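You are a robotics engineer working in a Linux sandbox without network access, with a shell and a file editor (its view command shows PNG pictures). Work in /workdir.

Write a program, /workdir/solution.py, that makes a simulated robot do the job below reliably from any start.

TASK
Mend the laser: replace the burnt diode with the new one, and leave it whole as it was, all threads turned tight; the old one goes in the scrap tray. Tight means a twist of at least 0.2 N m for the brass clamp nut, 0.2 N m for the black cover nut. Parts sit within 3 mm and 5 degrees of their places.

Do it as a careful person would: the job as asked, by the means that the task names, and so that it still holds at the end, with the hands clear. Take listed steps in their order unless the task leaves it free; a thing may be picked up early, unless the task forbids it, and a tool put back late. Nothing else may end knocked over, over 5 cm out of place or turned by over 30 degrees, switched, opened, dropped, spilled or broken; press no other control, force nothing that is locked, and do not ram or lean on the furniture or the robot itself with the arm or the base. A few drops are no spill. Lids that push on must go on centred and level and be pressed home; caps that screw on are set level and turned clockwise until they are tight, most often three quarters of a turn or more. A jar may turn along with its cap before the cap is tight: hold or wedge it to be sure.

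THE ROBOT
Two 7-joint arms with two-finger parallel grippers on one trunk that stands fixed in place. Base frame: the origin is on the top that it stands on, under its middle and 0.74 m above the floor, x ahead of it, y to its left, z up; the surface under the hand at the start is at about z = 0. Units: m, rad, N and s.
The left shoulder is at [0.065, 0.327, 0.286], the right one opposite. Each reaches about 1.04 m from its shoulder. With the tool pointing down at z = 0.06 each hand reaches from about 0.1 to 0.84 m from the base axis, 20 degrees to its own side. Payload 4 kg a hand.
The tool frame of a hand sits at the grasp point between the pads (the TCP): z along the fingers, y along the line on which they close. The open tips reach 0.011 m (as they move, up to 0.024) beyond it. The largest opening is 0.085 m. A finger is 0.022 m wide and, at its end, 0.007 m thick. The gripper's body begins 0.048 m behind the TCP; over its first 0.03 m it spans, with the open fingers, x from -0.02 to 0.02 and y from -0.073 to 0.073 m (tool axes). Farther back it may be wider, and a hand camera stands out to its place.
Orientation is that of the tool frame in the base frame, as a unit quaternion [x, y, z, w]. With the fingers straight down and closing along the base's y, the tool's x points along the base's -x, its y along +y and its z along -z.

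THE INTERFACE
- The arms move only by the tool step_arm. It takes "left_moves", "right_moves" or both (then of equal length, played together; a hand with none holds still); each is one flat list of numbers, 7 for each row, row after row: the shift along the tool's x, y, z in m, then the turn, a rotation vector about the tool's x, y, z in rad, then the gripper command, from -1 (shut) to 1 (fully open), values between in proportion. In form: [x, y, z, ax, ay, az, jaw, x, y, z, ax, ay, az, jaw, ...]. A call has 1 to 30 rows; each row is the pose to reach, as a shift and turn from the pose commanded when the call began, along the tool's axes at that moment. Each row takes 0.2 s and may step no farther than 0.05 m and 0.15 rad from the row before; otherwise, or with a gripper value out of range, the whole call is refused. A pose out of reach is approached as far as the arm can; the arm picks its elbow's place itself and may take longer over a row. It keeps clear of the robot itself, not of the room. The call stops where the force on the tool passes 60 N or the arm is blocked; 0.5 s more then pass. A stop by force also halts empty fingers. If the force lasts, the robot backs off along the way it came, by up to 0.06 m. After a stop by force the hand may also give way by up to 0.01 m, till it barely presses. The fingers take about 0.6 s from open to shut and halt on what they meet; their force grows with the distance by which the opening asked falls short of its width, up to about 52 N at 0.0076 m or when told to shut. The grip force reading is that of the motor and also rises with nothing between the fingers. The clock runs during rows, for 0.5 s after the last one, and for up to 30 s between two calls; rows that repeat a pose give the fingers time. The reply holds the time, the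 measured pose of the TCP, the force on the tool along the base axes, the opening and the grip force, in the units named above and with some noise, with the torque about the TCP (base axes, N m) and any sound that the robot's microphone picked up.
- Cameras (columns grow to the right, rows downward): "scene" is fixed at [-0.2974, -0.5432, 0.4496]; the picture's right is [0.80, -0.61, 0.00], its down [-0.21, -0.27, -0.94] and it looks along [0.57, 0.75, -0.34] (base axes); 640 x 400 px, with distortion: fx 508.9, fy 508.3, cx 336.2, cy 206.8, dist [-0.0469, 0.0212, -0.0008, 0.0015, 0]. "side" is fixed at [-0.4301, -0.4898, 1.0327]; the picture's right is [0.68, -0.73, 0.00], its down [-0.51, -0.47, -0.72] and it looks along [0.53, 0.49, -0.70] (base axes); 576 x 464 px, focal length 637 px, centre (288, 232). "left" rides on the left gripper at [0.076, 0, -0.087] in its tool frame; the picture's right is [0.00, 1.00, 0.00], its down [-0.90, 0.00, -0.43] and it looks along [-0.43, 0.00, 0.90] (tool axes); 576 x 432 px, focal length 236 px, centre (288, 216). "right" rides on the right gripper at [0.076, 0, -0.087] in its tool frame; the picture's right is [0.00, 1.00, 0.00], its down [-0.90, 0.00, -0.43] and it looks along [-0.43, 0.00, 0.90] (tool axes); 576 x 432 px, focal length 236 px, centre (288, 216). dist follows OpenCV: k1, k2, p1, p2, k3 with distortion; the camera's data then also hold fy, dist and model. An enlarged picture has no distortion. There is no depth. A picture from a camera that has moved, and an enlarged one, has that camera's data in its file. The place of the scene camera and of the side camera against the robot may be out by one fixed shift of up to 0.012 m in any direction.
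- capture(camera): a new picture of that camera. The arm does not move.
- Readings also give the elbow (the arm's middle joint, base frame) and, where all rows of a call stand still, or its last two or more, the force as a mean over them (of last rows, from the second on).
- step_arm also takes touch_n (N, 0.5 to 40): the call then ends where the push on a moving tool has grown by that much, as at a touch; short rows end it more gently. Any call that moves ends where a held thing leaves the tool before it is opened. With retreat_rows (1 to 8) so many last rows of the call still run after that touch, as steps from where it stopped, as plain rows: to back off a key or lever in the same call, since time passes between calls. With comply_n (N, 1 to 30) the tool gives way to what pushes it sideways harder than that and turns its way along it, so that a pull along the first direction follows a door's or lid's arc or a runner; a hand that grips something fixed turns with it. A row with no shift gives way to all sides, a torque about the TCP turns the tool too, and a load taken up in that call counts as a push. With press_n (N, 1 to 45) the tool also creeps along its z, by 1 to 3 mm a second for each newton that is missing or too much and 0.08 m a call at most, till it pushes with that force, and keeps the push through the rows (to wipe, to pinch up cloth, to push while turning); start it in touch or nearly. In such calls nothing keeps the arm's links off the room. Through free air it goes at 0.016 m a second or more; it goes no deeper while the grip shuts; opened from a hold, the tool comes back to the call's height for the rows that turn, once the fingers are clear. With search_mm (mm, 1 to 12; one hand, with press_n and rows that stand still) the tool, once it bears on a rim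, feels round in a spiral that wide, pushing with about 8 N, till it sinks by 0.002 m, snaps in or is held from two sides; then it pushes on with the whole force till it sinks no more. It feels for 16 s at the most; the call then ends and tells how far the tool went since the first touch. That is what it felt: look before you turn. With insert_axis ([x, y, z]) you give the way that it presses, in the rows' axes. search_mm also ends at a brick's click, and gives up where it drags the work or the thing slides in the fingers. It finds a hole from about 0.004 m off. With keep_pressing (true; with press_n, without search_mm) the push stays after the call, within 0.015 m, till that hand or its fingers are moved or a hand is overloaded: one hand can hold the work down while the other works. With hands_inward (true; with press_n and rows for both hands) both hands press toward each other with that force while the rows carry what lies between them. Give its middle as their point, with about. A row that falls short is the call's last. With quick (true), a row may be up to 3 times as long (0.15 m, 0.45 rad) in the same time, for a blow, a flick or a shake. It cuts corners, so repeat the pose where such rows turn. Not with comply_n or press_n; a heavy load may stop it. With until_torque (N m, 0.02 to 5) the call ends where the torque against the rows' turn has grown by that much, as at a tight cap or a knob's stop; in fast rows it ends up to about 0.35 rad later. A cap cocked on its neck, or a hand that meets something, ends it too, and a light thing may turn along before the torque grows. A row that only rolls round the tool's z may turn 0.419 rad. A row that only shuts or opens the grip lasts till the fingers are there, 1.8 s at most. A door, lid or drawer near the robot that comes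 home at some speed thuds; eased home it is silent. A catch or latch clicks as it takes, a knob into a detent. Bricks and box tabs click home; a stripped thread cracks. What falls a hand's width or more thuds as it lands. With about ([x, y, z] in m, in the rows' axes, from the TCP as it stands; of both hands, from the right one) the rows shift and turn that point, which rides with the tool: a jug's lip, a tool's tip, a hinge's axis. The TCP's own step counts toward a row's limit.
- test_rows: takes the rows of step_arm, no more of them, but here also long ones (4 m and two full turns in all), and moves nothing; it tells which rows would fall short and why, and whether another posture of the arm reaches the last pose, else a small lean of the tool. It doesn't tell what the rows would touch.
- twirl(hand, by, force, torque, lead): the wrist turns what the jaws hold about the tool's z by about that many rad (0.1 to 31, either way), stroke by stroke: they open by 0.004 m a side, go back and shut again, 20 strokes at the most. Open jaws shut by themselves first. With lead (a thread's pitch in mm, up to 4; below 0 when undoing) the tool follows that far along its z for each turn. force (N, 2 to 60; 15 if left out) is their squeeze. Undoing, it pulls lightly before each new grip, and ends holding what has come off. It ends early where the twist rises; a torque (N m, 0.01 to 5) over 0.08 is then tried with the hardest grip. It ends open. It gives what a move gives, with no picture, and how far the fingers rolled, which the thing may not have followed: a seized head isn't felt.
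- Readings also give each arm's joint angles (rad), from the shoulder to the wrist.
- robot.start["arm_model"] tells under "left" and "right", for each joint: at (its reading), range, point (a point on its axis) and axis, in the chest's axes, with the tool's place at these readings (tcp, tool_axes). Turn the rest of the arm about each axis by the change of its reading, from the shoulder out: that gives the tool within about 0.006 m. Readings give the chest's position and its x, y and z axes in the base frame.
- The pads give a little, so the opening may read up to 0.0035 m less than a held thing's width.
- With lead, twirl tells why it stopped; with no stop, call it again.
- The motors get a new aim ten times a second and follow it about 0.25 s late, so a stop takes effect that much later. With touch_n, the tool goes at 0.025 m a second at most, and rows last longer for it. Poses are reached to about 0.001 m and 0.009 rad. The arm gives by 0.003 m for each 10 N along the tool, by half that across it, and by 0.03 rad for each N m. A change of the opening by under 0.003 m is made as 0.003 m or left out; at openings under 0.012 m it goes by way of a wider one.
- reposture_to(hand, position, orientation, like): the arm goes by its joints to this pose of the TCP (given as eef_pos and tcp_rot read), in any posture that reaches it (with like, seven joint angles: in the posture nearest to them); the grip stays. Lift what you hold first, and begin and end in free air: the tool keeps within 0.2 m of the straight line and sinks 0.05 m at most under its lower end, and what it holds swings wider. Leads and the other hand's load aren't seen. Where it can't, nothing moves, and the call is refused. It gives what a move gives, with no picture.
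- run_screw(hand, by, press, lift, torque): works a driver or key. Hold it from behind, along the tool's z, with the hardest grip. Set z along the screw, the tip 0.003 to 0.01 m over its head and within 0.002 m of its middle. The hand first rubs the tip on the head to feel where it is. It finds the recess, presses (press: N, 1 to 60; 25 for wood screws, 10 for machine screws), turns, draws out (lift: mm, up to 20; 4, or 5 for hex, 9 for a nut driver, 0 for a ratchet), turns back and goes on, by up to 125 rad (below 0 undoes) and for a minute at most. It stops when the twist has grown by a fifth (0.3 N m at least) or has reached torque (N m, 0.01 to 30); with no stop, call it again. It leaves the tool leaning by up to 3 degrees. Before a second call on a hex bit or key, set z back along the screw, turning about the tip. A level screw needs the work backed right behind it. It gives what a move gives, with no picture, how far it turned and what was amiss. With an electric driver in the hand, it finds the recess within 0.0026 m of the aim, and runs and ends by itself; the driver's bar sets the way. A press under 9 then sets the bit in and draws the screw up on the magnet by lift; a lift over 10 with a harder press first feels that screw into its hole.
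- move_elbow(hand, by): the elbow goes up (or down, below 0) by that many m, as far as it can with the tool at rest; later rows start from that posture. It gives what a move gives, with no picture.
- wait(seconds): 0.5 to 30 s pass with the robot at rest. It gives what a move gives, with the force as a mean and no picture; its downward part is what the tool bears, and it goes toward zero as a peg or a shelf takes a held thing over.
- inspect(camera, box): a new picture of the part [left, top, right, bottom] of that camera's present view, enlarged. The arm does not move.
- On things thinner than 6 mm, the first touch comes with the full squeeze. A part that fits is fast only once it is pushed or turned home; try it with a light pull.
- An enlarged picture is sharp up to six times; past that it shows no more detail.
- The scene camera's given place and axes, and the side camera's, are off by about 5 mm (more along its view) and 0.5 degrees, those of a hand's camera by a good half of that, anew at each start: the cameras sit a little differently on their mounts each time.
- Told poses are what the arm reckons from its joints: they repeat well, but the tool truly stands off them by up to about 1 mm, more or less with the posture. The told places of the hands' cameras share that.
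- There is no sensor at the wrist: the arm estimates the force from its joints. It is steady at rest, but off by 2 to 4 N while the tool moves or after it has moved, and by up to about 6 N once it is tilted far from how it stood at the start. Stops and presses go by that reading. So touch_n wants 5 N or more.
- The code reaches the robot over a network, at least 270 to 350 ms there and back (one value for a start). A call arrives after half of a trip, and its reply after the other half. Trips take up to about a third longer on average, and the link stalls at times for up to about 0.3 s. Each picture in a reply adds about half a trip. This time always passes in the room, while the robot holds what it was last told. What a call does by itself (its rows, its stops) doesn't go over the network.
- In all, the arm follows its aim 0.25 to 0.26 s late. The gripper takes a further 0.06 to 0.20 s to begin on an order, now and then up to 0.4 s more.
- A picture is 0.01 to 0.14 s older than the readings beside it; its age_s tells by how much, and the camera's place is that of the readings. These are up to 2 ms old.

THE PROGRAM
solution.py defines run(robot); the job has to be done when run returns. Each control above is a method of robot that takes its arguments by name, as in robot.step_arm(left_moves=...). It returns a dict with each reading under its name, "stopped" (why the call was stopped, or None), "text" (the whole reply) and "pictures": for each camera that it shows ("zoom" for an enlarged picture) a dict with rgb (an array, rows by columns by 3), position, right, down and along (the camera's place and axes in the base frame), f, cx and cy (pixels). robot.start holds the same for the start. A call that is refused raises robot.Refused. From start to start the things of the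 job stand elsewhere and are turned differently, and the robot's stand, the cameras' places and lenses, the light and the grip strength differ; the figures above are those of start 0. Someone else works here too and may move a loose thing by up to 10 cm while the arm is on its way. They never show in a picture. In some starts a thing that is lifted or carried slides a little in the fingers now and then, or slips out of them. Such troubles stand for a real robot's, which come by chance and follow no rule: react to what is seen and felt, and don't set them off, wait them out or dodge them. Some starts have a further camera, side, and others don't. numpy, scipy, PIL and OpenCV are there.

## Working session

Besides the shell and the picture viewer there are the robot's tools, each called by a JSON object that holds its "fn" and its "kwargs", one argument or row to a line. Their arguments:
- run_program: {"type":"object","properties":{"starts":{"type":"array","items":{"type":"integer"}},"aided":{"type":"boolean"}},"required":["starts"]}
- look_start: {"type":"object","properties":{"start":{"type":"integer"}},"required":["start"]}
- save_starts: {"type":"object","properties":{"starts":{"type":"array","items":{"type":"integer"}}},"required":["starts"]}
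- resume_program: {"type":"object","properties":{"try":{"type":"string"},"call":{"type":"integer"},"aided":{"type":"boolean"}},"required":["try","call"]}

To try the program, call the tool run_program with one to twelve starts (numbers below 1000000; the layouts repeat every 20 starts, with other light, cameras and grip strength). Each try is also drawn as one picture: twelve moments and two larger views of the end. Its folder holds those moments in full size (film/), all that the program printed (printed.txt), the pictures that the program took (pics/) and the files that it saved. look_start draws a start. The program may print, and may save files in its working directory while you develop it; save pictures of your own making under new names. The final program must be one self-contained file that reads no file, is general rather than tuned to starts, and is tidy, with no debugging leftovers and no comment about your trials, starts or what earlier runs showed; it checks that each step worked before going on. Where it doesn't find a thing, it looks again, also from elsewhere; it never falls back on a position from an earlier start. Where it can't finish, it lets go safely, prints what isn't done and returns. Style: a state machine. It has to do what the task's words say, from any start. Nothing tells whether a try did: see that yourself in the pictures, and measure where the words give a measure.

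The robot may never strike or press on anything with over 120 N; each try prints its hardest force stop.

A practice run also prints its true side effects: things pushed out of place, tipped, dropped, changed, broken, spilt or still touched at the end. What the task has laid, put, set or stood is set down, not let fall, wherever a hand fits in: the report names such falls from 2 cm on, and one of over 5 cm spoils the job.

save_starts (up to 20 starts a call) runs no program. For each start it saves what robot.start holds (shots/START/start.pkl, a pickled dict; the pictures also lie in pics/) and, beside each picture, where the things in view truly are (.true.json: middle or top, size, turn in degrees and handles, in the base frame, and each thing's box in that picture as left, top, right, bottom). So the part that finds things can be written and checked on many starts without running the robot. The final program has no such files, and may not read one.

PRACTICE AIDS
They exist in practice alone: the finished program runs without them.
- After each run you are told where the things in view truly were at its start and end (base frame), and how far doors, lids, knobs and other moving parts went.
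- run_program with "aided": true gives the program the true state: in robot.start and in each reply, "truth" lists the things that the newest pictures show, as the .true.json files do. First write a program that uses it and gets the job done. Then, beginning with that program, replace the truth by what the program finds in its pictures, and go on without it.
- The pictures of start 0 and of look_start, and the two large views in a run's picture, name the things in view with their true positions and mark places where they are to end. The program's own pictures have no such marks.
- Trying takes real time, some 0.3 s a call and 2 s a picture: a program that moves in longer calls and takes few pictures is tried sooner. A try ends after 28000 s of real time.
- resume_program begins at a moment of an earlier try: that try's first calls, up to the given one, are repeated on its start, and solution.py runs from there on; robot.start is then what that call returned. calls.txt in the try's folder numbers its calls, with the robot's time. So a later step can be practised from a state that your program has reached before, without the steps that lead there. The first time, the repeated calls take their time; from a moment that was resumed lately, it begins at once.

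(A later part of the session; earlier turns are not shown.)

```bash
cd /workdir; cat src/c_view.py src/d_arm.py
```

```text
# ------------------------------------------------------------------ vision

FOCAL, PICTURE = 236.3, np.array([576, 432])


class View:
    """A picture of the hand camera, with the poses of the camera and the tool."""

    def __init__(self, picture, opening, mount):
        self.rgb = np.asarray(picture["rgb"], np.float32)
        self.focal = picture["f"]
        self.centre = np.array([picture["cx"], picture["cy"]]) - 0.5
        self.told = np.eye(4)
        self.told[:3] = np.column_stack([picture[key] for key in ("right", "down", "along", "position")])
        self.tool, self.opening = self.told @ inverse(CAMERA), opening
        self.blurred = {}
        self.remount(mount)

    def remount(self, mount):
        """Apply the measured error of the camera's mounting."""
        self.camera = self.told @ mount
        self.eye = self.camera[:3, 3]
        self.clear = np.zeros(self.rgb.shape[:2], np.uint8)
        self.clear[3:-3, 3:-3] = 1
        for block in finger_blocks(self.opening):
            self.hide(carry(self.tool, block))

    def hide(self, points):
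        """Leave out the part of the picture that these points span."""
        pixels = np.clip(self.project(points), -20000, 20000)
        cv2.fillConvexPoly(self.clear, cv2.convexHull(np.round(pixels).astype(np.int32)), 0)

    def project(self, points, camera=None):
        camera = self.camera if camera is None else camera
        local = (points - camera[:3, 3]) @ camera[:3, :3]
        return self.focal * local[..., :2] / np.maximum(local[..., 2:], 0.004) + self.centre

    def scale(self, point):
        """Pixels per metre at that point."""
        return self.focal / max((point - self.eye) @ self.camera[:3, 2], 0.02)

    def sample(self, pixels, blur=0.0):
        blur = round(blur * 2) / 2
        if blur not in self.blurred:
            self.blurred[blur] = cv2.GaussianBlur(self.rgb, (0, 0), blur) if blur else self.rgb
        return cv2.remap(self.blurred[blur], pixels.astype(np.float32), None, cv2.INTER_LINEAR,
                         borderMode=cv2.BORDER_REPLICATE)

    def sees(self, pixels):
        return cv2.remap(self.clear, pixels.astype(np.float32), None, cv2.INTER_NEAREST) > 0

    def plan(self, points, cell):
        """The colours at a grid of points that are `cell` apart, and which are in sight."""
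        pixels = self.project(points)
        middle = points[points.shape[0] // 2, points.shape[1] // 2]
        return self.sample(pixels, min(0.4 * cell * self.scale(middle), 6)), self.sees(pixels)

    def match(self, edges, reach):
        """Find the picture's edge next to each model point, within `reach` of it.

        Gives the points that are in sight, the edges' normals, the pixels found,
        their weights and the reach in pixels."""
        pixels = self.project(edges[:, :3])
        along = self.project(edges[:, :3] + 1e-4 * edges[:, 3:]) - pixels
        along /= np.linalg.norm(along, axis=1, keepdims=True) + 1e-12
        normal = along[:, ::-1] * (1, -1)
        span = max(reach * self.scale(edges[:, :3].mean(axis=0)), 1.5)
        step = max(span / 8, 0.5)
        offsets = np.arange(-round(span / step) - 2, round(span / step) + 3) * step
        rays = pixels[:, None] + normal[:, None] * offsets[:, None]
        seen = self.sees(rays[:, [2, len(offsets) // 2, -3]]).all(axis=1)
        blur = max(step, 0.9)
        profile = sum(self.sample(rays + s * blur * along[:, None], blur) for s in (-1.5, 0, 1.5)) / 3
        gain = 8 / np.sqrt(profile.mean(axis=1, keepdims=True) + 8) * blur / step
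        slope = np.linalg.norm((profile[:, 2:] - profile[:, :-2]) * gain, axis=2)
        left, peak, right = slope[:, :-2], slope[:, 1:-1], slope[:, 2:]
        merit = (peak >= left) * (peak > right) * peak / (peak + 25) * np.exp(-(offsets[2:-2] / span) ** 2)
        rows, best = np.arange(len(edges)), merit.argmax(axis=1)
        left, peak, right = left[rows, best], peak[rows, best], right[rows, best]
        fine = np.clip((right - left) / np.maximum(4 * peak - 2 * left - 2 * right, 1e-6), -0.5, 0.5)
        found = pixels + normal * (offsets[2:-2][best] + fine * step)[:, None]
        weight = np.clip((peak - 3) / 8, 0, 1) * (merit[rows, best] > 0)
        return edges[seen, :3], normal[seen], found[seen], weight[seen], span


def align(shape, views, start, slack, reaches=(0.003, 0.0018, 0.001, 0.0006), mount_slack=None):
    """Fit a shape's edges to the views.

    `shape(eye)` gives the edges seen from a point in the part's frame, and `slack`
    how far each of the six coordinates of `start` may be off, in that frame. With
    `mount_slack`, an error of the camera's mounting is fitted along with them.
    Gives the pose, the share of its edges that were met, and the mounting error."""
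    slack = np.array(list(slack) + list(mount_slack or [0] * 6), float)
    free = np.flatnonzero(slack)
    state = np.zeros(12)

    def poses(values):
        return start @ pose(values[:3], values[3:6]), pose(values[6:9], values[9:])

    def misses(values):
        part, error = poses(values)
        return np.concatenate([((view.project(carry(part, points), view.camera @ error) - found) * normal).sum(axis=1) / span
                               for view, (points, normal, found, _, span) in zip(views, matches)])

    for reach in np.repeat(reaches, 2):
        part, error = poses(state)
        matches, total = [], 0
        for view in views:
            seen_as = view.camera @ inverse(view.camera @ error) @ part
            edges = shape(carry(inverse(seen_as), view.eye))
            points, *rest = view.match(moved(seen_as, edges), reach)
            matches.append((carry(inverse(seen_as), points), *rest))
            total += len(edges)
        weight = np.concatenate([match[3] for match in matches])
        if len(weight) < 0.25 * total:
            return start, 0.0, np.eye(4)
        miss = misses(state)
        change = np.column_stack([(misses(state + 1e-5 * np.eye(12)[i]) - miss) / 1e-5 * slack[i] for i in free])
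        offset, step = state[free] / slack[free], np.zeros(len(free))
        for spread in (1.0, 0.5, 0.3, 0.3):
            trust = 4 * weight / (1 + ((miss + change @ step) / spread) ** 2) ** 2
            step = -np.linalg.solve(change.T @ (change * trust[:, None]) + np.eye(len(free)),
                                    change.T @ (trust * miss) + offset)
        state[free] += step * slack[free]
    part, error = poses(state)
    return part, float(np.mean(weight * (np.abs(misses(state)) < 0.6))), error


def search(part, view, around, radius, turns, cell, count=1, allowed=None):
    """The likeliest poses of a part, with their scores, by the directions of its edges and
    the colour of its face. Each is one of the `turns`, set level with a point and within
    `radius` of it, on a cell that is allowed."""
    eye = view.eye - around
    models = [moved(turn, part.edges(carry(inverse(turn), eye))) for turn in turns]
    height = np.median(np.vstack(models)[:, 2])
    middle = round((np.linalg.norm(part.half) + 0.005) / cell)
    points = grid(*around[:2], around[2] + height, radius + (middle + 1) * cell, cell)
    rgb, seen = view.plan(points, cell)
    dx, dy = (cv2.Sobel(np.sqrt(rgb + 8), cv2.CV_32F, *order) for order in ((1, 0), (0, 1)))
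    field = np.dstack([(dx * dx - dy * dy).sum(axis=2), 2 * (dx * dy).sum(axis=2)])
    field *= (seen / (np.linalg.norm(field, axis=2) + 12))[..., None]
    layers = np.dstack([cv2.GaussianBlur(field, (0, 0), 0.8), part.colour(rgb) * seen, teal(rgb) * seen])
    size = (fft.next_fast_len(len(points), True),) * 2
    spectra = fft.rfft2(layers.transpose(2, 0, 1).astype(np.float32), size)
    points = points[middle:-middle, middle:-middle]

    def flat(model):
        """Where points show on the plan, in cells from the middle of the stencil."""
        return (eye + (model - eye) * ((height - eye[2]) / (model[:, 2:] - eye[2])))[:, :2] / cell

    def cells(model):
        return np.clip(np.round(flat(model)).astype(np.int32) + middle, 0, 2 * middle)

    def spot(model):
        """Weighs what lies within an outline against a band around it."""
        inner = cv2.fillConvexPoly(np.zeros((2 * middle + 1,) * 2, np.uint8), cv2.convexHull(cells(model)), 1)
        band = cv2.dilate(inner, np.ones((2 * round(0.004 / cell) + 1,) * 2, np.uint8)) - inner
        return inner / inner.sum() - band / max(band.sum(), 1)

    scores = []
    for turn, edges in zip(turns, models):
        x, y = (flat(edges[:, :3] + 1e-4 * edges[:, 3:]) - flat(edges[:, :3])).T
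        angle = 2 * np.arctan2(y, x)
        stencil = np.zeros((4, 2 * middle + 1, 2 * middle + 1), np.float32)
        for layer, wave in enumerate((np.cos, np.sin)):
            np.add.at(stencil[layer], tuple(cells(edges[:, :3]).T[::-1]), -wave(angle) / len(edges))
        stencil[2] = 0.45 * spot(carry(turn, part.face))
        stencil[3] = -0.4 * spot(edges[:, :3])
        scores.append(fft.irfft2((spectra * fft.rfft2(stencil, size).conj()).sum(axis=0), size)[:len(points), :len(points)])
    best, which = np.max(scores, axis=0), np.argmax(scores, axis=0)
    if allowed is not None:
        best[~value_at(allowed, points)] = -1
    poses = []
    for _ in range(count):
        row, column = np.unravel_index(best.argmax(), best.shape)
        poses.append((float(best[row, column]), shifted(turns[which[row, column]], *points[row, column, :2], around[2])))
        cv2.circle(best, (int(column), int(row)), round(0.02 / cell), -1, -1)
    return poses


def headings(part, cell, span=np.pi):
    """The yaws to try for a part, in a search with that size of cell."""
    step = min(2.5 * cell / part.radius, 0.4 if part.period == 0 else 0.2)
    span = min(span, part.period / 2 or np.pi)
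    return np.linspace(-span, span, 2 * int(np.ceil(span / step)) + 1)


def colours_at(part, view, frame, *options):
    """The colours of a part's patch, as far as it is in sight."""
    pixels = view.project(carry(frame, part.patch(carry(inverse(frame), view.eye), *options)))[None]
    return view.sample(pixels, 1.0)[view.sees(pixels)][None]


def shows_colour(part, view, frame, colour):
    """Whether a picture has that colour where a part would be at that pose."""
    colours = colours_at(part, view, frame)
    return colours.size > 0 and colour(colours).mean() > 0.35


def is_burnt(diode, view, frame):
    """Whether the diode at that pose has the brown body of the burnt one."""
    body = colours_at(diode, view, frame, np.linspace(-0.016, 0.014, 8))
    if not body.size:
        return None
    body_red, _, body_blue = np.median(body[0], axis=0)
    return bool(body_blue < 0.83 * body_red)


def slack_of(part, shift, rise, tilt, yaw):
    return (shift, shift, rise, *np.multiply((tilt, tilt, yaw), part.freedom))


def recognise(part, view, guess, radius, span):
    """The pose of a part that lies much like a guess, within `radius` and `span` of it, or None."""
    cell = max(part.radius / 36, radius / 60, 0.0005)
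    turns = part.turned(guess, headings(part, cell, span))
    starts = search(part, view, carry(guess, part.middle), radius, turns, cell, 2)
    fits = []
    for slack in (slack_of(part, 0.004, 0.002, 0.01, 0.1), slack_of(part, 0.004, 0.01, 0.15, 0.1)):
        for _, start in starts:
            frame, share, _ = align(part.edges, [view], start, slack)
            if share > 0.62 and shows_colour(part, view, frame, part.colour):
                fits.append((share, frame))
                if share > 0.76:
                    return frame
    return max(fits, key=lambda fit: fit[0])[1] if fits else None


def locate(part, views, around, radius, floor=-1.0):
    """The pose of a part that may lie any way, with its middle within `radius`
    of a point and none of it under a height, or None."""
    cell = max(part.radius / 36, 0.0006)
    slack = slack_of(part, 0.006, 0.006, 0.25, 0.25)
    found, most = None, 0.0
    for attitude, view in itertools.product(part.attitudes, views):
        turns = part.turned(pose(turn=attitude), headings(part, cell))
        (_, start), = search(part, view, around, radius, turns, cell)
        frame, share, _ = align(part.edges, [view], start, slack)
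        if share > 0.45 and len(views) > 1:
            frame, share, _ = align(part.edges, views, frame, slack, (0.004, 0.0025, 0.0015, 0.001, 0.0006))
        evidence = (share - 0.4) * np.sqrt(sum(len(part.edges(carry(inverse(frame), other.eye))) for other in views))
        if (share > 0.55 and evidence > most and shows_colour(part, view, frame, part.colour)
                and carry(frame, part.hull)[:, 2].min() > floor - 0.003):
            found, most = frame, evidence
    return found


def pose_in_hand(part, view, held):
    """The pose of a held part in the tool frame, or None. Between the pads it can slide
    and pitch; the further a pose is from `held`, the better it has to fit the picture."""
    pivot = level(*carry(view.tool, (0, 0, 0.019)), yaw_of(view.tool))
    within = inverse(pivot) @ view.tool @ held

    def shape(eye):
        return moved(within, part.edges(carry(inverse(within), eye)))

    firm = (0.0001 + 0.0005 * part.is_tall, 0.0005, 0.004, 0.006, 0.02, 0.02)
    loose = (0.001, 0.0005, 0.005, 0.01, 0.1, 0.04)
    slides = (0, -0.005, 0.005)
    trials = [(0.02 * (z != 0), pose((0, 0, z)), firm) for z in slides]
    trials += [(0.1, pose((x, 0, z), (0, pitch, 0)), loose)
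               for x in (0, 0.004, -0.004) for pitch in (0, 0.12, -0.12, 0.27, -0.27) for z in slides]
    found, best = None, 0.4
    for doubt, change, slack in trials:
        frame, share, _ = align(shape, [view], pivot @ change, slack)
        if share - doubt > best:
            found, best = inverse(view.tool) @ frame @ within, share - doubt
        if best > 0.78:
            break
    return found

# --------------------------------------------------------------------- arm

OPEN = 0.085
SHOULDER = np.array([0.06, -0.33])
ROLL_LIMIT = 2.85               # of the last joint, with a margin
GIVE = 0.0018                   # the arm yields this much to a light push


class Trouble(Exception):
    """A step did not work; the part has to be looked for again."""


class Arm:
    """One arm, moved by poses in the base frame."""

    def __init__(self, robot, side):
        self.robot, self.side = robot, side
        self.jaw = 1.0
        self.mount = np.eye(4)
        self.read(robot.start)
        self.aim = self.tool

    def read(self, reply):
        self.tool = pose(reply[f"{self.side}_eef_pos"], Rotation.from_quat(reply[f"{self.side}_tcp_rot"]).as_rotvec())
        self.opening = reply[f"{self.side}_grip_width"]
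        self.twist = reply[f"{self.side}_wrist_torque"][2]
        self.wrist = reply[f"{self.side}_joint angles"][6]
        self.stopped = reply.get("stopped")

    def rows(self, path):
        flat, last = [], np.zeros(3)
        for target in path:
            step = inverse(self.aim) @ target
            turn = turn_of(step)
            other = turn * (1 - 2 * np.pi / max(np.linalg.norm(turn), 1e-9))
            last = min(turn, other, key=lambda vector: np.linalg.norm(vector - last))
            flat += [*step[:3, 3], *last, self.jaw]
        return {f"{self.side}_moves": [float(value) for value in flat]}

    def play(self, path, **options):
        """Run through these poses, a row each. False if the arm was stopped."""
        self.read(self.robot.step_arm(**self.rows(path), **options))
        self.aim = self.tool if self.stopped else path[-1]
        return not self.stopped

    def spins(self, targets):
        """For each leg, the turn about the vertical that keeps the last joint in its range."""
        wrist = self.wrist
        for start, end in zip([self.aim] + targets, targets):
            (x0, y0), (x1, y1) = start[:2, 3] - SHOULDER, end[:2, 3] - SHOULDER
            swing = wrap(np.arctan2(y1, x1) - np.arctan2(y0, x0))
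            spin = wrap(yaw_of(end) - yaw_of(start))
            if abs(spin) > 0.3 and self.side == "right":
                spin = wrap(wrist + spin - swing) - wrist + swing
            wrist += spin - swing
            yield start, end, spin

    def path(self, targets, stride, turn_stride):
        path = []
        for start, end, spin in self.spins(targets):
            turn = abs(spin) + gap(level(0, 0, 0, spin) @ start, end)[1]
            count = int(max(gap(start, end)[0] / stride, turn / turn_stride) + 0.999)
            path += [blend(start, end, (i + 1) / count, spin) for i in range(count)]
        return path or targets[-1:]

    def go(self, *targets, stride=0.03, **options):
        """Move straight from pose to pose through free air. False if it did not get there."""
        path = self.path(list(targets), stride, 0.12)
        for first in range(0, len(path), 24):
            if not self.play(path[first:first + 24], **options):
                return False
        if 0.003 < gap(self.aim, self.tool)[0] < 0.02:
            self.play([self.aim], **options)
        distance, angle = gap(self.aim, self.tool)
        self.aim = blend(self.aim, self.tool, 0.4 if distance < 0.0015 and angle < 0.012 else 1.0)
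        return distance < 0.004 and angle < 0.03

    def must_go(self, *targets, **options):
        if not self.go(*targets, **options):
            raise Trouble(self.stopped or "a pose was out of reach")

    def reposture(self, target, like):
        """Go to a pose with joint angles like these, or else as the arm stands."""
        try:
            self.read(self.robot.reposture_to(hand=self.side, position=target[:3, 3].tolist(), like=like,
                                              orientation=Rotation.from_matrix(target[:3, :3]).as_quat().tolist()))
            self.aim = self.tool
        except self.robot.Refused:
            self.go(target)

    def settle(self, target, point=(0, 0, 0.024), within=0.0004):
        """Go to a pose, until that point of the tool is over its place."""
        for _ in range(5):
            self.must_go(target)
            if np.linalg.norm((carry(self.tool, point) - carry(target, point))[:2]) < within:
                break

    def rows_in_reach(self, path):
        text = self.robot.test_rows(**self.rows(path))["text"]
        short = re.search(r"short\D*(\d+)", text)
        return int(short.group(1)) - 1 if short else len(path)

    def can_go(self, *targets):
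        path = self.path(list(targets), 0.15, 0.6)
        return self.rows_in_reach(path) == len(path)

    def sink(self, target, beyond=0.003):
        """Lower the tool step by step until it bears on something, to `beyond` under
        a pose at most, and ease the push. Gives its height over that pose."""
        while self.aim[2, 3] > target[2, 3] - beyond and self.tool[2, 3] - self.aim[2, 3] < GIVE:
            if not self.play([at_height(target, self.aim[2, 3] - 0.0015)]):
                raise Trouble(self.stopped)
        height = self.tool[2, 3]
        self.play([at_height(target, height - 0.0005)])
        return height - target[2, 3]

    def set_opening(self, opening):
        self.jaw = 2 * opening / OPEN - 1
        self.play([self.aim])

    def roll(self, angle, rise=0.0, rate=0.4, **options):
        """Turn the tool clockwise about its axis as seen from above. Gives the angle turned."""
        count = int(abs(angle) / rate) + 1
        start, before = self.aim, yaw_of(self.tool)
        wrist = self.wrist
        self.play([start @ pose((0, 0, -rise * share), (0, 0, angle * share))
                   for share in np.arange(1, count + 1) / count], **options)
        rough = wrist - self.wrist if self.stopped else angle
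        return rough + wrap(before - yaw_of(self.tool) - rough)

    def roll_range(self, target):
        """How far the tool can roll either way at a pose, and still rise from there."""
        limits = []
        for way in (-1, 1):
            angles = way * np.arange(0, ROLL_LIMIT + way * self.wrist, 0.22)[:29]
            count = self.rows_in_reach([target @ pose((0, 0, -0.035 * (row % 2)), (0, 0, angle))
                                        for row, angle in enumerate(angles)])
            limits.append(angles[-1] if count == len(angles) else angles[max(count - 2, 0)])
        return limits

    def steady_twist(self):
        """The twist about the vertical, as a mean of several readings at rest."""
        twists = []
        for _ in range(4):
            self.play([self.aim])
            twists.append(self.twist)
        return np.mean(twists)

    def look(self, point=None, radius=0.0):
        """A picture, enlarged to show `radius` around a point if one is given."""
        if point is not None:
            local = carry(inverse(self.tool @ CAMERA @ self.mount), point)
            half = max(FOCAL * radius / max(local[2], 0.02), 36) * PICTURE / PICTURE[1]
            if half[1] < PICTURE[1] / 2:
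                middle = np.clip(FOCAL * local[:2] / local[2] + PICTURE / 2, half, PICTURE - half)
                box = [int(round(value)) for value in (*(middle - half), *(middle + half))]
                picture = self.robot.inspect(camera=self.side, box=box)["pictures"]["zoom"]
                return View(picture, self.opening, self.mount)
        return View(self.robot.capture(camera=self.side)["pictures"][self.side], self.opening, self.mount)
```

```bash
cd /workdir; cat src/e_bench.py
```

```text
# ------------------------------------------------------------------- bench
# A layer is a square map of the bench, with rows along y and columns along x.

CELL = 0.005
PLAN = grid(0.4, -0.1, 0.0, 0.55, CELL)
RELIEF_SIZE = 1101
LEVELS = (0.0, 0.025, 0.07, 0.095, 0.15, 0.22, 0.4)     # heights by which things on it are sorted


def cells_of(layer, points):
    cell = CELL * (len(PLAN) - 1) / (len(layer) - 1)
    return np.clip(np.round((points[..., :2] - PLAN[0, 0, :2]) / cell).astype(np.int32), 0, len(layer) - 1)


def value_at(layer, points):
    cells = cells_of(layer, points)
    return layer[cells[..., 1], cells[..., 0]]


def reshaped(mask, operation, rows, columns=None):
    """A mask after one of OpenCV's morphological operations, with a box of that many cells."""
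    return cv2.morphologyEx(mask.astype(np.uint8), operation, np.ones((rows, columns or rows), np.uint8)) > 0


def mask_of(points, margin):
    """The cells of the plan within a margin of what these points span."""
    rim = (cv2.convexHull(points[:, :2].astype(np.float32)) + circle(margin, 0, count=12)[:, :2]).reshape(-1, 2)
    mask = np.zeros(PLAN.shape[:2], np.uint8)
    return cv2.fillConvexPoly(mask, cv2.convexHull(cells_of(mask, rim)), 1) > 0


def crowding(mask, points):
    """For each cell of the plan, a cost for these points, set there, being on the mask or near it."""
    middle = len(PLAN) // 2
    reach = min(int(np.abs(points[:, :2]).max() / CELL) + 6, middle)
    window = slice(middle - reach, middle + reach + 1)
    stencil = sum(cost * mask_of(points + PLAN[middle, middle], margin) for margin, cost in ((0.01, 2.5), (0.024, 0.002)))
    return cv2.filter2D(mask.astype(np.float32), -1, stencil[window, window].astype(np.float32))


def too_near_or_far(wrist):
    """Whether the arm is sure not to get its wrist to these points."""
    reach = np.linalg.norm(wrist[..., :2] - SHOULDER, axis=-1)
    return (np.hypot(reach, wrist[..., 2] - 0.286) < 0.25) | (reach > 0.72)


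class Bench:
    """Where the bench top is bare, as seen from above, and what rises behind it."""

    def __init__(self):
        self.bare = np.zeros(PLAN.shape[:2], bool)
        self.taken = np.zeros(PLAN.shape[:2], bool)
        self.barred = np.zeros(PLAN.shape[:2], bool)
        self.backdrop = np.zeros(PLAN.shape[:2])

    def add(self, view):
        """Note the bare cells in a picture. Gives those that it shows covered."""
        rgb, seen = view.plan(PLAN, CELL)
        bare = cv2.medianBlur(teal(rgb).astype(np.float32), 3) > 0.5
        self.bare |= seen & bare
        return reshaped(seen, cv2.MORPH_ERODE, 7) & ~bare

    def open_top(self):
        """The cells where a loose thing can lie: not on the leaflet, and not off the bench."""
        return reshaped(self.bare, cv2.MORPH_CLOSE, 33)

    def raise_backdrop(self, start):
        """Work out the heights of the leaflet, which leans back beyond x = start, and of the wall."""
        top = reshaped(self.bare, cv2.MORPH_OPEN, 5)
        rows = top.any(axis=1)
        back = np.percentile(np.where(top, PLAN[..., 0], 0).max(axis=1)[rows], 90)
        leaflet = ~self.bare & (PLAN[..., 0] > start)
        leaflet |= reshaped(leaflet & (PLAN[..., 0] > start + 0.1), cv2.MORPH_CLOSE, 1, 21)
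        leaflet = reshaped(reshaped(leaflet, cv2.MORPH_OPEN, 25), cv2.MORPH_DILATE, 3)
        leaflet &= reshaped(np.broadcast_to(rows[:, None], top.shape), cv2.MORPH_ERODE, 7)
        slope = cv2.dilate(1.4 * CELL * (np.cumsum(leaflet, axis=1) - 1), np.ones((13, 1), np.uint8))
        self.backdrop = np.where(PLAN[..., 0] > back, 1.0, np.clip(slope, 0, 0.27) * leaflet)

    def brushes(self, points, poses):
        """The most of these points that are in the backdrop at any of the poses, and that are close to it."""
        swept = np.array([carry(frame, points) for frame in poses])
        return tuple((value_at(layer, swept) > swept[..., 2]).sum(axis=1).max()
                     for layer in (self.backdrop, cv2.dilate(self.backdrop, np.ones((7, 7), np.uint8))))

    def bar(self, frame):
        """Rule out a place that proved to be of no use."""
        self.barred |= mask_of(frame[None, :3, 3], 0.03)

    def spot(self, part, tools, others):
        """A level frame on the bare top with room for a part at its origin and for the
        hand at each of these poses in it, or None."""
        heights = np.maximum(self.backdrop, LEVELS[1] * (self.taken | ~self.bare))
        for other in others:
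            for block in other.blocks:
                block = carry(other.place, block)
                heights = np.maximum(heights, mask_of(block, 0.003) * (block[:, 2].max() if other.is_tall else LEVELS[1]))
            spare = mask_of(other.place[None, :3, 3], other.spare * (1 if part.is_tall else 0.4))
            heights = np.maximum(heights, LEVELS[1] * spare)
        base = np.linalg.norm(PLAN[..., :2] - ((0.32, -0.6) if part.is_tall else (0.33, -0.12)), axis=2)
        base += 1000 * ((PLAN[..., 0] < 0.15) | self.barred)
        hand = np.vstack([carry(tool, hand_points(part.width, part.opening)) for tool in tools])
        best, least = None, 5.0
        for yaw in np.arange(4) * 90 * DEG:
            turn = level(0, 0, 0, yaw)
            cost = base + 0.04 * abs(wrap(yaw_of(turn @ tools[0]) + 90 * DEG))
            for floor, ceiling in zip(LEVELS, LEVELS[1:]):
                cost += crowding(heights > floor, carry(turn, np.vstack([part.hull, hand[hand[:, 2] < ceiling + 0.005]])))
            for tool in tools:
                wrist = PLAN + np.minimum(carry(turn @ tool, WRIST), (1, 1, 0.34))
                cost += 1000 * reshaped(too_near_or_far(wrist), cv2.MORPH_DILATE, 9)
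            if cost.min() < least:
                best, least = level(*PLAN[np.unravel_index(cost.argmin(), cost.shape)], yaw), cost.min()
        return best


class Relief:
    """How high things stand on the bench, by the millimetre."""

    def __init__(self, blocks, backdrop):
        self.blocks = blocks
        self.height = np.zeros((RELIEF_SIZE, RELIEF_SIZE), np.float32)
        for block in sorted(blocks, key=lambda block: block[:, 2].max()):
            cv2.fillConvexPoly(self.height, cv2.convexHull(cells_of(self.height, block)), float(block[:, 2].max()))
        self.raise_to(cv2.resize(backdrop.astype(np.float32), self.height.shape))

    def raise_to(self, layer):
        self.height = np.maximum(self.height, layer)
        self.widened = cv2.dilate(self.height, cv2.getStructuringElement(cv2.MORPH_ELLIPSE, (5, 5)))

    def add_clutter(self, part, view):
        """Add whatever else a picture shows on the bench next to a part."""
        view = copy.copy(view)
        view.clear = view.clear.copy()
        for block in self.blocks + [carry(part.place, part.middle + corners(*np.outer(part.half + 0.003, (-1, 1))))]:
            if block[:, 2].max() < view.eye[2] - 0.03:
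                view.hide(block)
        view.clear = reshaped(view.clear, cv2.MORPH_ERODE, 9).astype(np.uint8)
        points = grid(*carry(part.place, part.middle)[:2], 0.007, 0.05, 0.001)
        rgb, seen = view.plan(points, 0.001)
        taken = reshaped(seen & (cv2.medianBlur(teal(rgb).astype(np.float32), 5) < 0.3), cv2.MORPH_OPEN, 3)
        layer = np.zeros_like(self.height)
        layer[tuple(cells_of(layer, points[taken]).T[::-1])] = 0.02
        self.raise_to(layer)

    def clash(self, points):
        """A cost for these points being in things, or only just clear of them."""
        deep = np.count_nonzero(value_at(self.height, points) > points[:, 2])
        near = np.count_nonzero(value_at(self.widened, points) > points[:, 2] - 0.0008)
        return 1.5 * (deep > 0) + np.sqrt(deep) / 2 + np.sqrt(near) / 6

    def shows(self, part, frame, eye):
        """Whether most of a part at that pose is in sight from a point."""
        points = carry(frame, inside(part.face))
        points[:, 2] = points[:, 2].max()
        ways = (eye - points) / np.linalg.norm(eye - points, axis=1, keepdims=True)
        rays = points[:, None] + ways[:, None] * np.arange(0.008, 0.14, 0.003)[:, None]
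        return (value_at(self.height, rays) < rays[..., 2]).all(axis=1).mean() > 0.8


# ------------------------------------------------------------------- grips

Grip = namedtuple("Grip", "tool held width opening")
LEANS = np.arange(-35, 55.1, 0.5) * DEG     # at which the hand stays clear of the bench


def best_put(part, held, width):
    """The best way to set a held part down: its cost, and the tool's pose
    in a level frame that is on the bench under the part and headed like it."""
    up = np.column_stack([np.sin(LEANS), 0 * LEANS, -np.cos(LEANS)])
    sole = (carry(held, part.hull) @ up.T).min(axis=0)
    tips = (corners((-0.011, 0.011), (0,), (tip_of(width),)) @ up.T).min(axis=0) - 0.0005
    cost = part.disorder(up @ held[:3, :3]) + np.maximum(sole - tips, 0) / 0.012 + np.abs(LEANS) / (200 * DEG)
    best = cost.argmin()
    tool = downward(0, 0, -min(sole[best], tips[best]), 0, LEANS[best])
    return cost[best], inverse(level(*(tool @ held)[:2, 3], 0, yaw_of(tool @ held))) @ tool


def odd_grips(part):
    """All the grips on a part's pinches, with a cost for each being unsure."""
    for place, pinch, width in part.pinches():
        frame = place @ pinch
        slope, yaw, point = np.arcsin(np.clip(frame[2, 1], -1, 1)), yaw_of(frame), frame[:3, 3]
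        if abs(slope) > 0.8:
            continue
        squared = pose(point, -slope * np.array([np.cos(yaw), np.sin(yaw), 0])) @ pose(-point) @ place
        base = (0.15 + 2 * abs(slope) + abs(wrap(yaw + 90 * DEG)) / 15
                + np.linalg.norm(pinch[:3, 3] - part.middle) / 0.04 + 0.3 * (width > 0.03))
        for lean, aside, (depth, shallow) in itertools.product(
                np.array([0, 12, -12, 25, -24, 36, -35, 46, 55]) * DEG, (0, -0.0045, 0.0045, -0.008, 0.008),
                ((0.0065, 0.0), (0.0035, 0.1), (0.001, 0.5))):
            tool = downward(*point, yaw, lean) @ pose((-aside, 0, depth - tip_of(width)))
            if not too_near_or_far(carry(tool, WRIST)):
                yield base + shallow + (aside / 0.013) ** 2 + abs(lean) / 3, tool, inverse(tool) @ squared, width


def grips_on(part, relief, to_mount, failed):
    """Ways to take a loose part, the best first: clear of other things, and such that
    it can be mounted or set down right. Those like a failed one come late."""
    def clash(grip):
        doubt = sum(gap(grip.tool, other)[0] < 0.006 and gap(grip.tool, other)[1] < 0.3 for other in failed)
        return relief.clash(carry(grip.tool, hand_points(grip.width, grip.opening))) + 2 * doubt

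    usual = []
    if tilt_of(part.place) < 0.1:
        usual = [Grip(place @ grip, inverse(grip), part.width, part.opening) for place, grip in part.usual_grips()]
    yield from (grip for grip in usual if clash(grip) == 0 and relief.shows(part, part.place, (grip.tool @ CAMERA)[:3, 3]))
    rated = [(clash(grip), grip) for grip in usual]
    for cost, tool, held, width in odd_grips(part):
        if not (to_mount and part.can_mount(held)):
            cost += 0.8 * to_mount + best_put(part, held, width)[0]
        for room, narrow in ((0.009, 0.0), (0.004, 0.4)):
            grip = Grip(tool, held, width, width + room)
            rated.append((cost + narrow + clash(grip), grip))
    offered = []
    for _, grip in sorted(rated, key=lambda pair: pair[0])[:1500]:
        if all(np.abs(grip.tool - other)[:3, :3].max() > 0.1 for other in offered):
            offered.append(grip.tool)
            yield grip
```

```bash
cd /workdir; sed -n 1,330p src/f_job.py
```

```text
# --------------------------------------------------------------------- job

State = Enum("State", "CLEAR CALIBRATE SURVEY NEXT FIND GRASP LOOSEN LIFT PARK SCRAP FIT TIGHTEN CHECK DONE")
Goal = Enum("Goal", {"OFF": "take off", "SCRAP": "scrap", "ON": "put on"})

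STEPS = ([(Goal.OFF, key) for key in ("near_nut", "far_nut", "cover", "shield", "brass_nut", "bar")]
         + [(Goal.SCRAP, "burnt")]
         + [(Goal.ON, key) for key in ("diode", "bar", "brass_nut", "shield", "cover", "far_nut", "near_nut")])
NEED_ROOM = [(Goal.OFF, "cover"), (Goal.OFF, "shield"), (Goal.ON, "diode"), (Goal.OFF, "bar"), (Goal.OFF, "brass_nut")]
LOOKOUTS = [downward(x, y, 0.36, yaw * DEG) for x, y, yaw in (
    (0.22, 0.1, -10), (0.44, -0.27, -30), (0.27, -0.1, -170), (0.34, 0.12, -170), (0.2, 0.14, -90),
    (0.33, 0.2, -20), (0.44, -0.2, -170), (0.4, -0.42, -100))]
HUB = np.array([0.36, -0.05])   # the middle of the arm's workspace
EASY_YAW = -100 * DEG           # of the hand, which leaves the wrist free to roll both ways
CLEARANCE = 0.135               # what is carried passes over the laser at this height
LEAD = 0.001 / (2 * np.pi)      # rise of a nut for each rad
THREAD = 38.0                   # turn of a nut from its seat to the end of its thread
TIGHT, TIGHT_ENOUGH = 0.35, 0.27    # N m: the twist aimed at, and the least that is accepted
TRIES = 12                      # for each step


class Job:
    def __init__(self, robot):
        self.robot = robot
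        self.arm = Arm(robot, "right")
        self.bench = Bench()
        self.parts = make_parts()
        self.laser = None
        self.todo = list(STEPS)
        self.goal = self.part = None
        self.sure = True        # whether the part is taken to lie as it was left
        self.views = []         # the pictures in which it was found
        self.failed = []        # tool poses at which it could not be taken
        self.blocked = []       # tool poses that the arm did not get to
        self.grip = None        # how it was taken
        self.held = None        # its pose in the tool frame, while it is in the hand
        self.tries = 0

    # ---- getting about

    def others(self, part):
        return [other for other in self.parts.values() if other is not part and other.place is not None]

    def relief(self, part):
        """What stands on the bench besides a part."""
        blocks = [carry(self.laser, block) for block in LASER_BLOCKS]
        blocks += [carry(other.place, block) for other in self.others(part) for block in other.blocks]
        return Relief(blocks, self.bench.backdrop)

    def routes(self, target):
        """Ways to above a target that clear the laser and the mast, the most direct first."""
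        below = [0.025]
        if self.held is not None:
            below += [tool[2, 3] - carry(tool @ self.held, self.part.hull)[:, 2].min() for tool in (self.arm.aim, target)]
        first, last = (at_height(tool, max(tool[2, 3], CLEARANCE + max(below))) for tool in (self.arm.aim, target))
        start, end = upright(first), upright(last)
        (x0, y0, z0), (x1, y1, z1) = start[:3, 3], end[:3, 3]
        if abs(y1 - y0) < 0.15 and (gap(start, end)[1] < 0.5 or min(x0, x1) > 0.14):
            yield [first, start, end, last]
        inner = 0.29 if min(y0, y1) < -0.15 else 0.22
        for lane, slack in ((max(min(x0, x1), inner), 0.05), (max(min(x0, x1) - 0.08, inner), 0.0), (inner, 0.0)):
            way = [shifted(tool, x=lane - x, z=rise) for tool, x, rise in ((start, x0, 0), (end, x1, max(z0 - z1, 0) * (z0 > 0.3)))
                   if not 0.14 < x < lane + slack]
            yield [first, start, *way, end, last]
        yield [first, *(at_height(tool, max(tool[2, 3], 0.3 + max(below))) for tool in (start, *way, end)), last]

    def route(self, target):
        """The way to above a target that keeps best off the leaflet and the wall; None if all touch them."""
        points = hand_points(0.05, 0.06)
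        if self.held is not None:
            points = np.vstack([points, carry(self.held, self.part.hull)])
        rated = [(self.bench.brushes(points, self.arm.path(way, 0.02, 0.15)), way) for way in self.routes(target)]
        (touches, _), way = min(rated, key=lambda pair: pair[0])
        return way if touches <= self.bench.brushes(points, [self.arm.aim])[0] else None

    def can_reach(self, target):
        if any(gap(target, other)[0] < 0.03 and gap(target, other)[1] < 0.5 for other in self.blocked):
            return False
        way = self.route(target)
        return way is not None and self.arm.can_go(*way, target)

    def travel(self, target):
        way = self.route(target)
        if way is None or not self.arm.go(*way):
            self.blocked.append(target)
            raise Trouble(self.arm.stopped or "the way is not free")
        self.check_grip()

    def check_grip(self):
        if self.held is not None and abs(self.arm.opening - self.grip.width) > 0.003:
            raise Trouble(f"the {self.part.name} is not in the fingers")

    # ---- seeing

    def look_at(self, part, frame, margin):
        return self.arm.look(carry(frame, part.face.mean(axis=0) if part.is_tall else part.middle), part.radius + margin)

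    def note(self, part, frame):
        """Keep a pose as a part's place; of those that look alike, the nearest to its last one."""
        if part.period == np.pi and part.place is not None and abs(wrap(yaw_of(part.place) - yaw_of(frame))) > np.pi / 2:
            frame = frame @ HALF_TURN
        part.place = frame

    def see(self, part, guess, radius, span):
        """Look for a part that lies much like a guess, from where the hand is."""
        view = self.look_at(part, guess, radius + 0.008)
        frame = recognise(part, view, guess, radius, span)
        if frame is not None:
            self.note(part, frame)
            self.views.append(view)
        return frame is not None

    def vantage(self, part, frame, yaws):
        """A tool pose in reach, at one of these yaws, from which a part shows at that pose; or None."""
        relief = self.relief(part)
        point = carry(frame, part.middle)[:2]
        height = max(carry(frame, part.hull)[:, 2].max() + 0.075, CLEARANCE + 0.025)
        inward = (HUB - point) / max(np.linalg.norm(HUB - point), 0.06)
        for back, yaw in itertools.product((0.0, 0.06), yaws):
            spot = downward(*point + back * inward, height + back, yaw)
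            if relief.shows(part, frame, (spot @ CAMERA)[:3, 3]) and self.can_reach(spot):
                return spot
        return None

    def supports(self, part):
        """The heights at which a part may lie, each with the cells where it can."""
        if self.laser is None:
            return [(BASE, None)]
        heights = [0.0, BASE]
        if len(part.attitudes) > 1:
            heights += [DECK, part.seat[2] + part.foot]
            heights += [carry(other.place, other.face)[:, 2].min() for other in self.others(part) if other.is_tall]
        top = value_at(self.relief(part).height, PLAN)
        allowed = self.bench.open_top() | mask_of(carry(self.laser, LASER_BLOCKS[0]), 0.015)
        return [(height, allowed & reshaped(np.abs(top - height) < 0.009, cv2.MORPH_DILATE, 5)) for height in heights]

    def guesses(self, part, view, attitudes, centre=None, radius=0.33):
        """The likeliest poses of a part in a wide picture."""
        centre = view.eye[:2] if centre is None else centre
        cell = np.clip(part.radius / 12, 0.0015, 0.003)
        turns = [turn for attitude in attitudes for turn in part.turned(pose(turn=attitude), headings(part, cell))]
        found = [guess for height, allowed in self.supports(part) if allowed is None or allowed.any() for guess in
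                 search(part, view, np.array([*centre, height + part.half[2]]), radius, turns, cell, 4, allowed)]
        return [frame for score, frame in sorted(found, key=lambda guess: -guess[0])[:5] if score > 0.5]

    def spot_standing(self, part, view):
        """Look for a part that stands level in a wide picture."""
        return any(self.see(part, guess, 0.012, 0.35) for guess in self.guesses(part, view, part.attitudes[:1]))

    def is_it(self, part, view, frame):
        """Tells apart things of one shape."""
        if isinstance(part, Diode):
            return is_burnt(part, view, frame) == (part is self.parts["burnt"])
        return all(gap(other.place, frame)[0] > 0.015 for other in self.others(part) if other.name == part.name)

    def examine(self, part, frame):
        """Look at a sighting from two sides, and note how the part lies if it is there."""
        yaws = yaw_of(self.arm.tool) + np.array([0, 45, -45, 90, -90, 135, -135, 180]) * DEG
        self.views = []
        for _ in range(2):
            spot = self.vantage(part, frame, yaws)
            if spot is not None:
                self.travel(spot)
                self.views.append(self.look_at(part, frame, 0.022))
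                yaws = yaw_of(spot) + np.array([90, -90, 135, -135, 180, 45, -45]) * DEG
        floor = value_at(self.relief(part).height, carry(frame, part.hull)).min()
        frame = locate(part, self.views, carry(frame, part.middle), 0.015, floor)
        if frame is None or not any(self.is_it(part, view, frame) for view in self.views):
            return False
        self.note(part, frame)
        return True

    def lookouts(self, part):
        """Tool poses to look for a part from, each with the point to enlarge, if any."""
        if part.place is None:
            return [(spot, None) for spot in LOOKOUTS]
        x, y = part.place[:2, 3]
        near = [(downward(x, y, 0.23 + 2 * part.half[2], yaw * DEG), (x, y, 0)) for yaw in (-100, -10, -190, 80)]
        for side_x, side_y, yaw in ((-1, -1, 45), (1, -1, 150), (-1, 1, -60), (1, 1, -135)):
            corner = carry(self.laser, (0.05 * side_x, 0.09 * side_y, 0))
            near.append((downward(*corner[:2], 0.27, yaw * DEG), corner))
        near.sort(key=lambda lookout: np.hypot(lookout[1][0] - x, lookout[1][1] - y))
        wide = [(spot, None) for spot in sorted(LOOKOUTS, key=lambda spot: gap(spot, part.place)[0])]
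        return near[:6] + wide[:3] + near[6:] + wide[3:]

    def hunt(self, part):
        """Look for a part, which may lie any way, around its last place and then all over the bench."""
        false = []
        for spot, point in self.lookouts(part):
            if not self.can_reach(spot):
                continue
            self.travel(spot)
            view = self.arm.look(point, 0.15)
            self.bench.add(view)
            area = () if point is None else (point[:2], 0.19)
            for guess in self.guesses(part, view, part.attitudes[:2], *area):
                close = self.look_at(part, guess, 0.02)
                frame = locate(part, [close], carry(guess, part.middle), 0.012)
                if frame is not None and self.is_it(part, close, frame) and all(gap(frame, other)[0] > 0.01 for other in false):
                    if self.examine(part, frame):
                        return
                    false.append(frame)
                    break
        self.tries += 3
        raise Trouble(f"the {part.name} is nowhere to be seen")

    def standing(self):
        """The part's pose by its pictures; level on the bench or its seat if it is nearly so.
        One picture alone tells little of how far away it is."""
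        part, frame, view = self.part, self.part.place, self.views[-1]
        most_tilt, most_rise = (0.07, 0.0035) if len(self.views) > 1 else (0.14, 0.012)
        for _ in range(2):
            height = min((-part.foot, part.seat[2]), key=lambda z: abs(z - frame[2, 3]))
            if tilt_of(frame) < most_tilt and abs(height - frame[2, 3]) < most_rise:
                sight = carry(frame, part.face.mean(axis=0)) - view.eye
                flat = level(*frame[:3, 3] + sight * (height - frame[2, 3]) / sight[2], yaw_of(frame))
                frame, share, _ = align(part.edges, [view], flat, slack_of(part, 0.003, 0, 0, 0.05))
                return frame if share > 0.5 else flat
            frame, _, _ = align(part.edges, self.views, frame, slack_of(part, 0.004, 0.004, 0.1, 0.1))
        return shifted(frame, z=max(-carry(frame, part.hull)[:, 2].min(), 0))

    def measure_held(self):
        """See how the part lies in the hand. False if it does not show there."""
        self.check_grip()
        view = self.look_at(self.part, self.arm.tool @ self.held, 0.008)
        held = pose_in_hand(self.part, view, self.held)
        if held is not None:
            self.held = held
        return held is not None

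    # ---- holding

    def close(self, grip, held):
        self.arm.set_opening(0.0)
        self.grip, self.held = grip, held
        self.check_grip()

    def release(self):
        self.part.place = self.arm.tool @ self.held
        self.arm.set_opening(max(self.grip.opening, self.grip.width + 0.007))
        self.held = None

    def leave(self):
        """Let go of the part and back off."""
        self.release()
        self.arm.must_go(shifted(self.arm.aim, z=0.035), stride=0.01)

    def put(self):
        """The tool's pose for setting the held part down at the origin, and whether it then lies right."""
        _, tool = best_put(self.part, self.held, self.grip.width)
        return tool, self.part.disorder((tool @ self.held)[2, :3]) < 0.3

    def set_down(self, frame):
        """Set the held part down on a frame under the hand. False if something is in the way."""
        arm = self.arm
        hover = 0.015 + 0.3 * self.part.radius
        arm.must_go(shifted(frame @ self.put()[0], z=hover), stride=0.015)
        seen = self.measure_held()
        tool, right = self.put()
        target = frame @ tool
        arm.must_go(shifted(target, z=hover))
        if not arm.go(shifted(target, z=0.004), stride=0.004, touch_n=10):
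            self.check_grip()
        if arm.sink(target, 0.007) > 0.006:
            return False
        self.check_grip()
        self.sure = seen and right and abs(tool[2, 0]) < 0.6
        self.leave()
        return True

    # ---- nuts

    def regrip_nut(self, point, angle):
        """Let go of the nut at the height of a point, roll by an angle and take it again there."""
        arm, part = self.arm, self.part
        arm.play([at_height(arm.aim, point[2] + inverse(self.held)[2, 3])])
        self.release()
        arm.roll(angle)
        tool = level(*point, yaw_of(arm.aim)) @ part.grip
        arm.settle(tool, within=0.0006)
        return Grip(tool, inverse(part.grip), part.width, part.opening)

    def comes_off(self):
        """Pull lightly on the nut; whether it follows."""
        arm = self.arm
        start, height = arm.aim, arm.tool[2, 3]
        arm.play([at_height(start, height + 0.0035)] * 2)
        self.check_grip()
        return arm.tool[2, 3] > height + 0.0023

    def turn_tight(self, grip):
        """Take the nut and turn it on in small steps, to the mark or else to the most that the
        fingers give before they slip round it. Gives the twist that goes when they let go."""
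        arm = self.arm
        unloaded = arm.steady_twist()
        self.close(grip, grip.held)
        twists = [unloaded] * 2
        for step in range(36):
            arm.roll(0.04)
            twists.append(arm.twist)
            loads = np.convolve(twists, np.ones(3) / 3, "valid") - unloaded
            if loads[-1] > (TIGHT if step < 17 else max(loads.max() - 0.04, TIGHT_ENOUGH)):
                break
        self.check_grip()
        self.release()
        return np.mean(twists[-3:]) - arm.steady_twist()

    # ---- states

    def clear(self):
        """Put the left arm out of the way."""
        left = Arm(self.robot, "left")
        left.go(at_height(left.aim, 0.4), downward(0.26, 0.62, 0.4))
        for spot, heading in ((downward(0.26, 0.62, 0.4), 1.0), (downward(-0.11, 0.7, 0.38, 60 * DEG), 2.0)):
            left.reposture(spot, [-heading, 0.2, 0.0, 1.4, 0.0, 1.54, 1.0])
        self.arm.must_go(at_height(self.arm.aim, 0.36))
        return State.CALIBRATE

    def calibrate(self):
        """Find the laser, and with it the error in the mounting of the hand camera."""
        cover = self.parts["cover"]
        for spot in LOOKOUTS:
            if self.arm.go(*self.route(spot)) and self.spot_standing(cover, self.arm.look()):
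                break
        else:
            raise Trouble("the laser is nowhere to be seen")
        start = level(*cover.place[:2, 3], BASE, wrap(yaw_of(cover.place), np.pi))
        views = []
```

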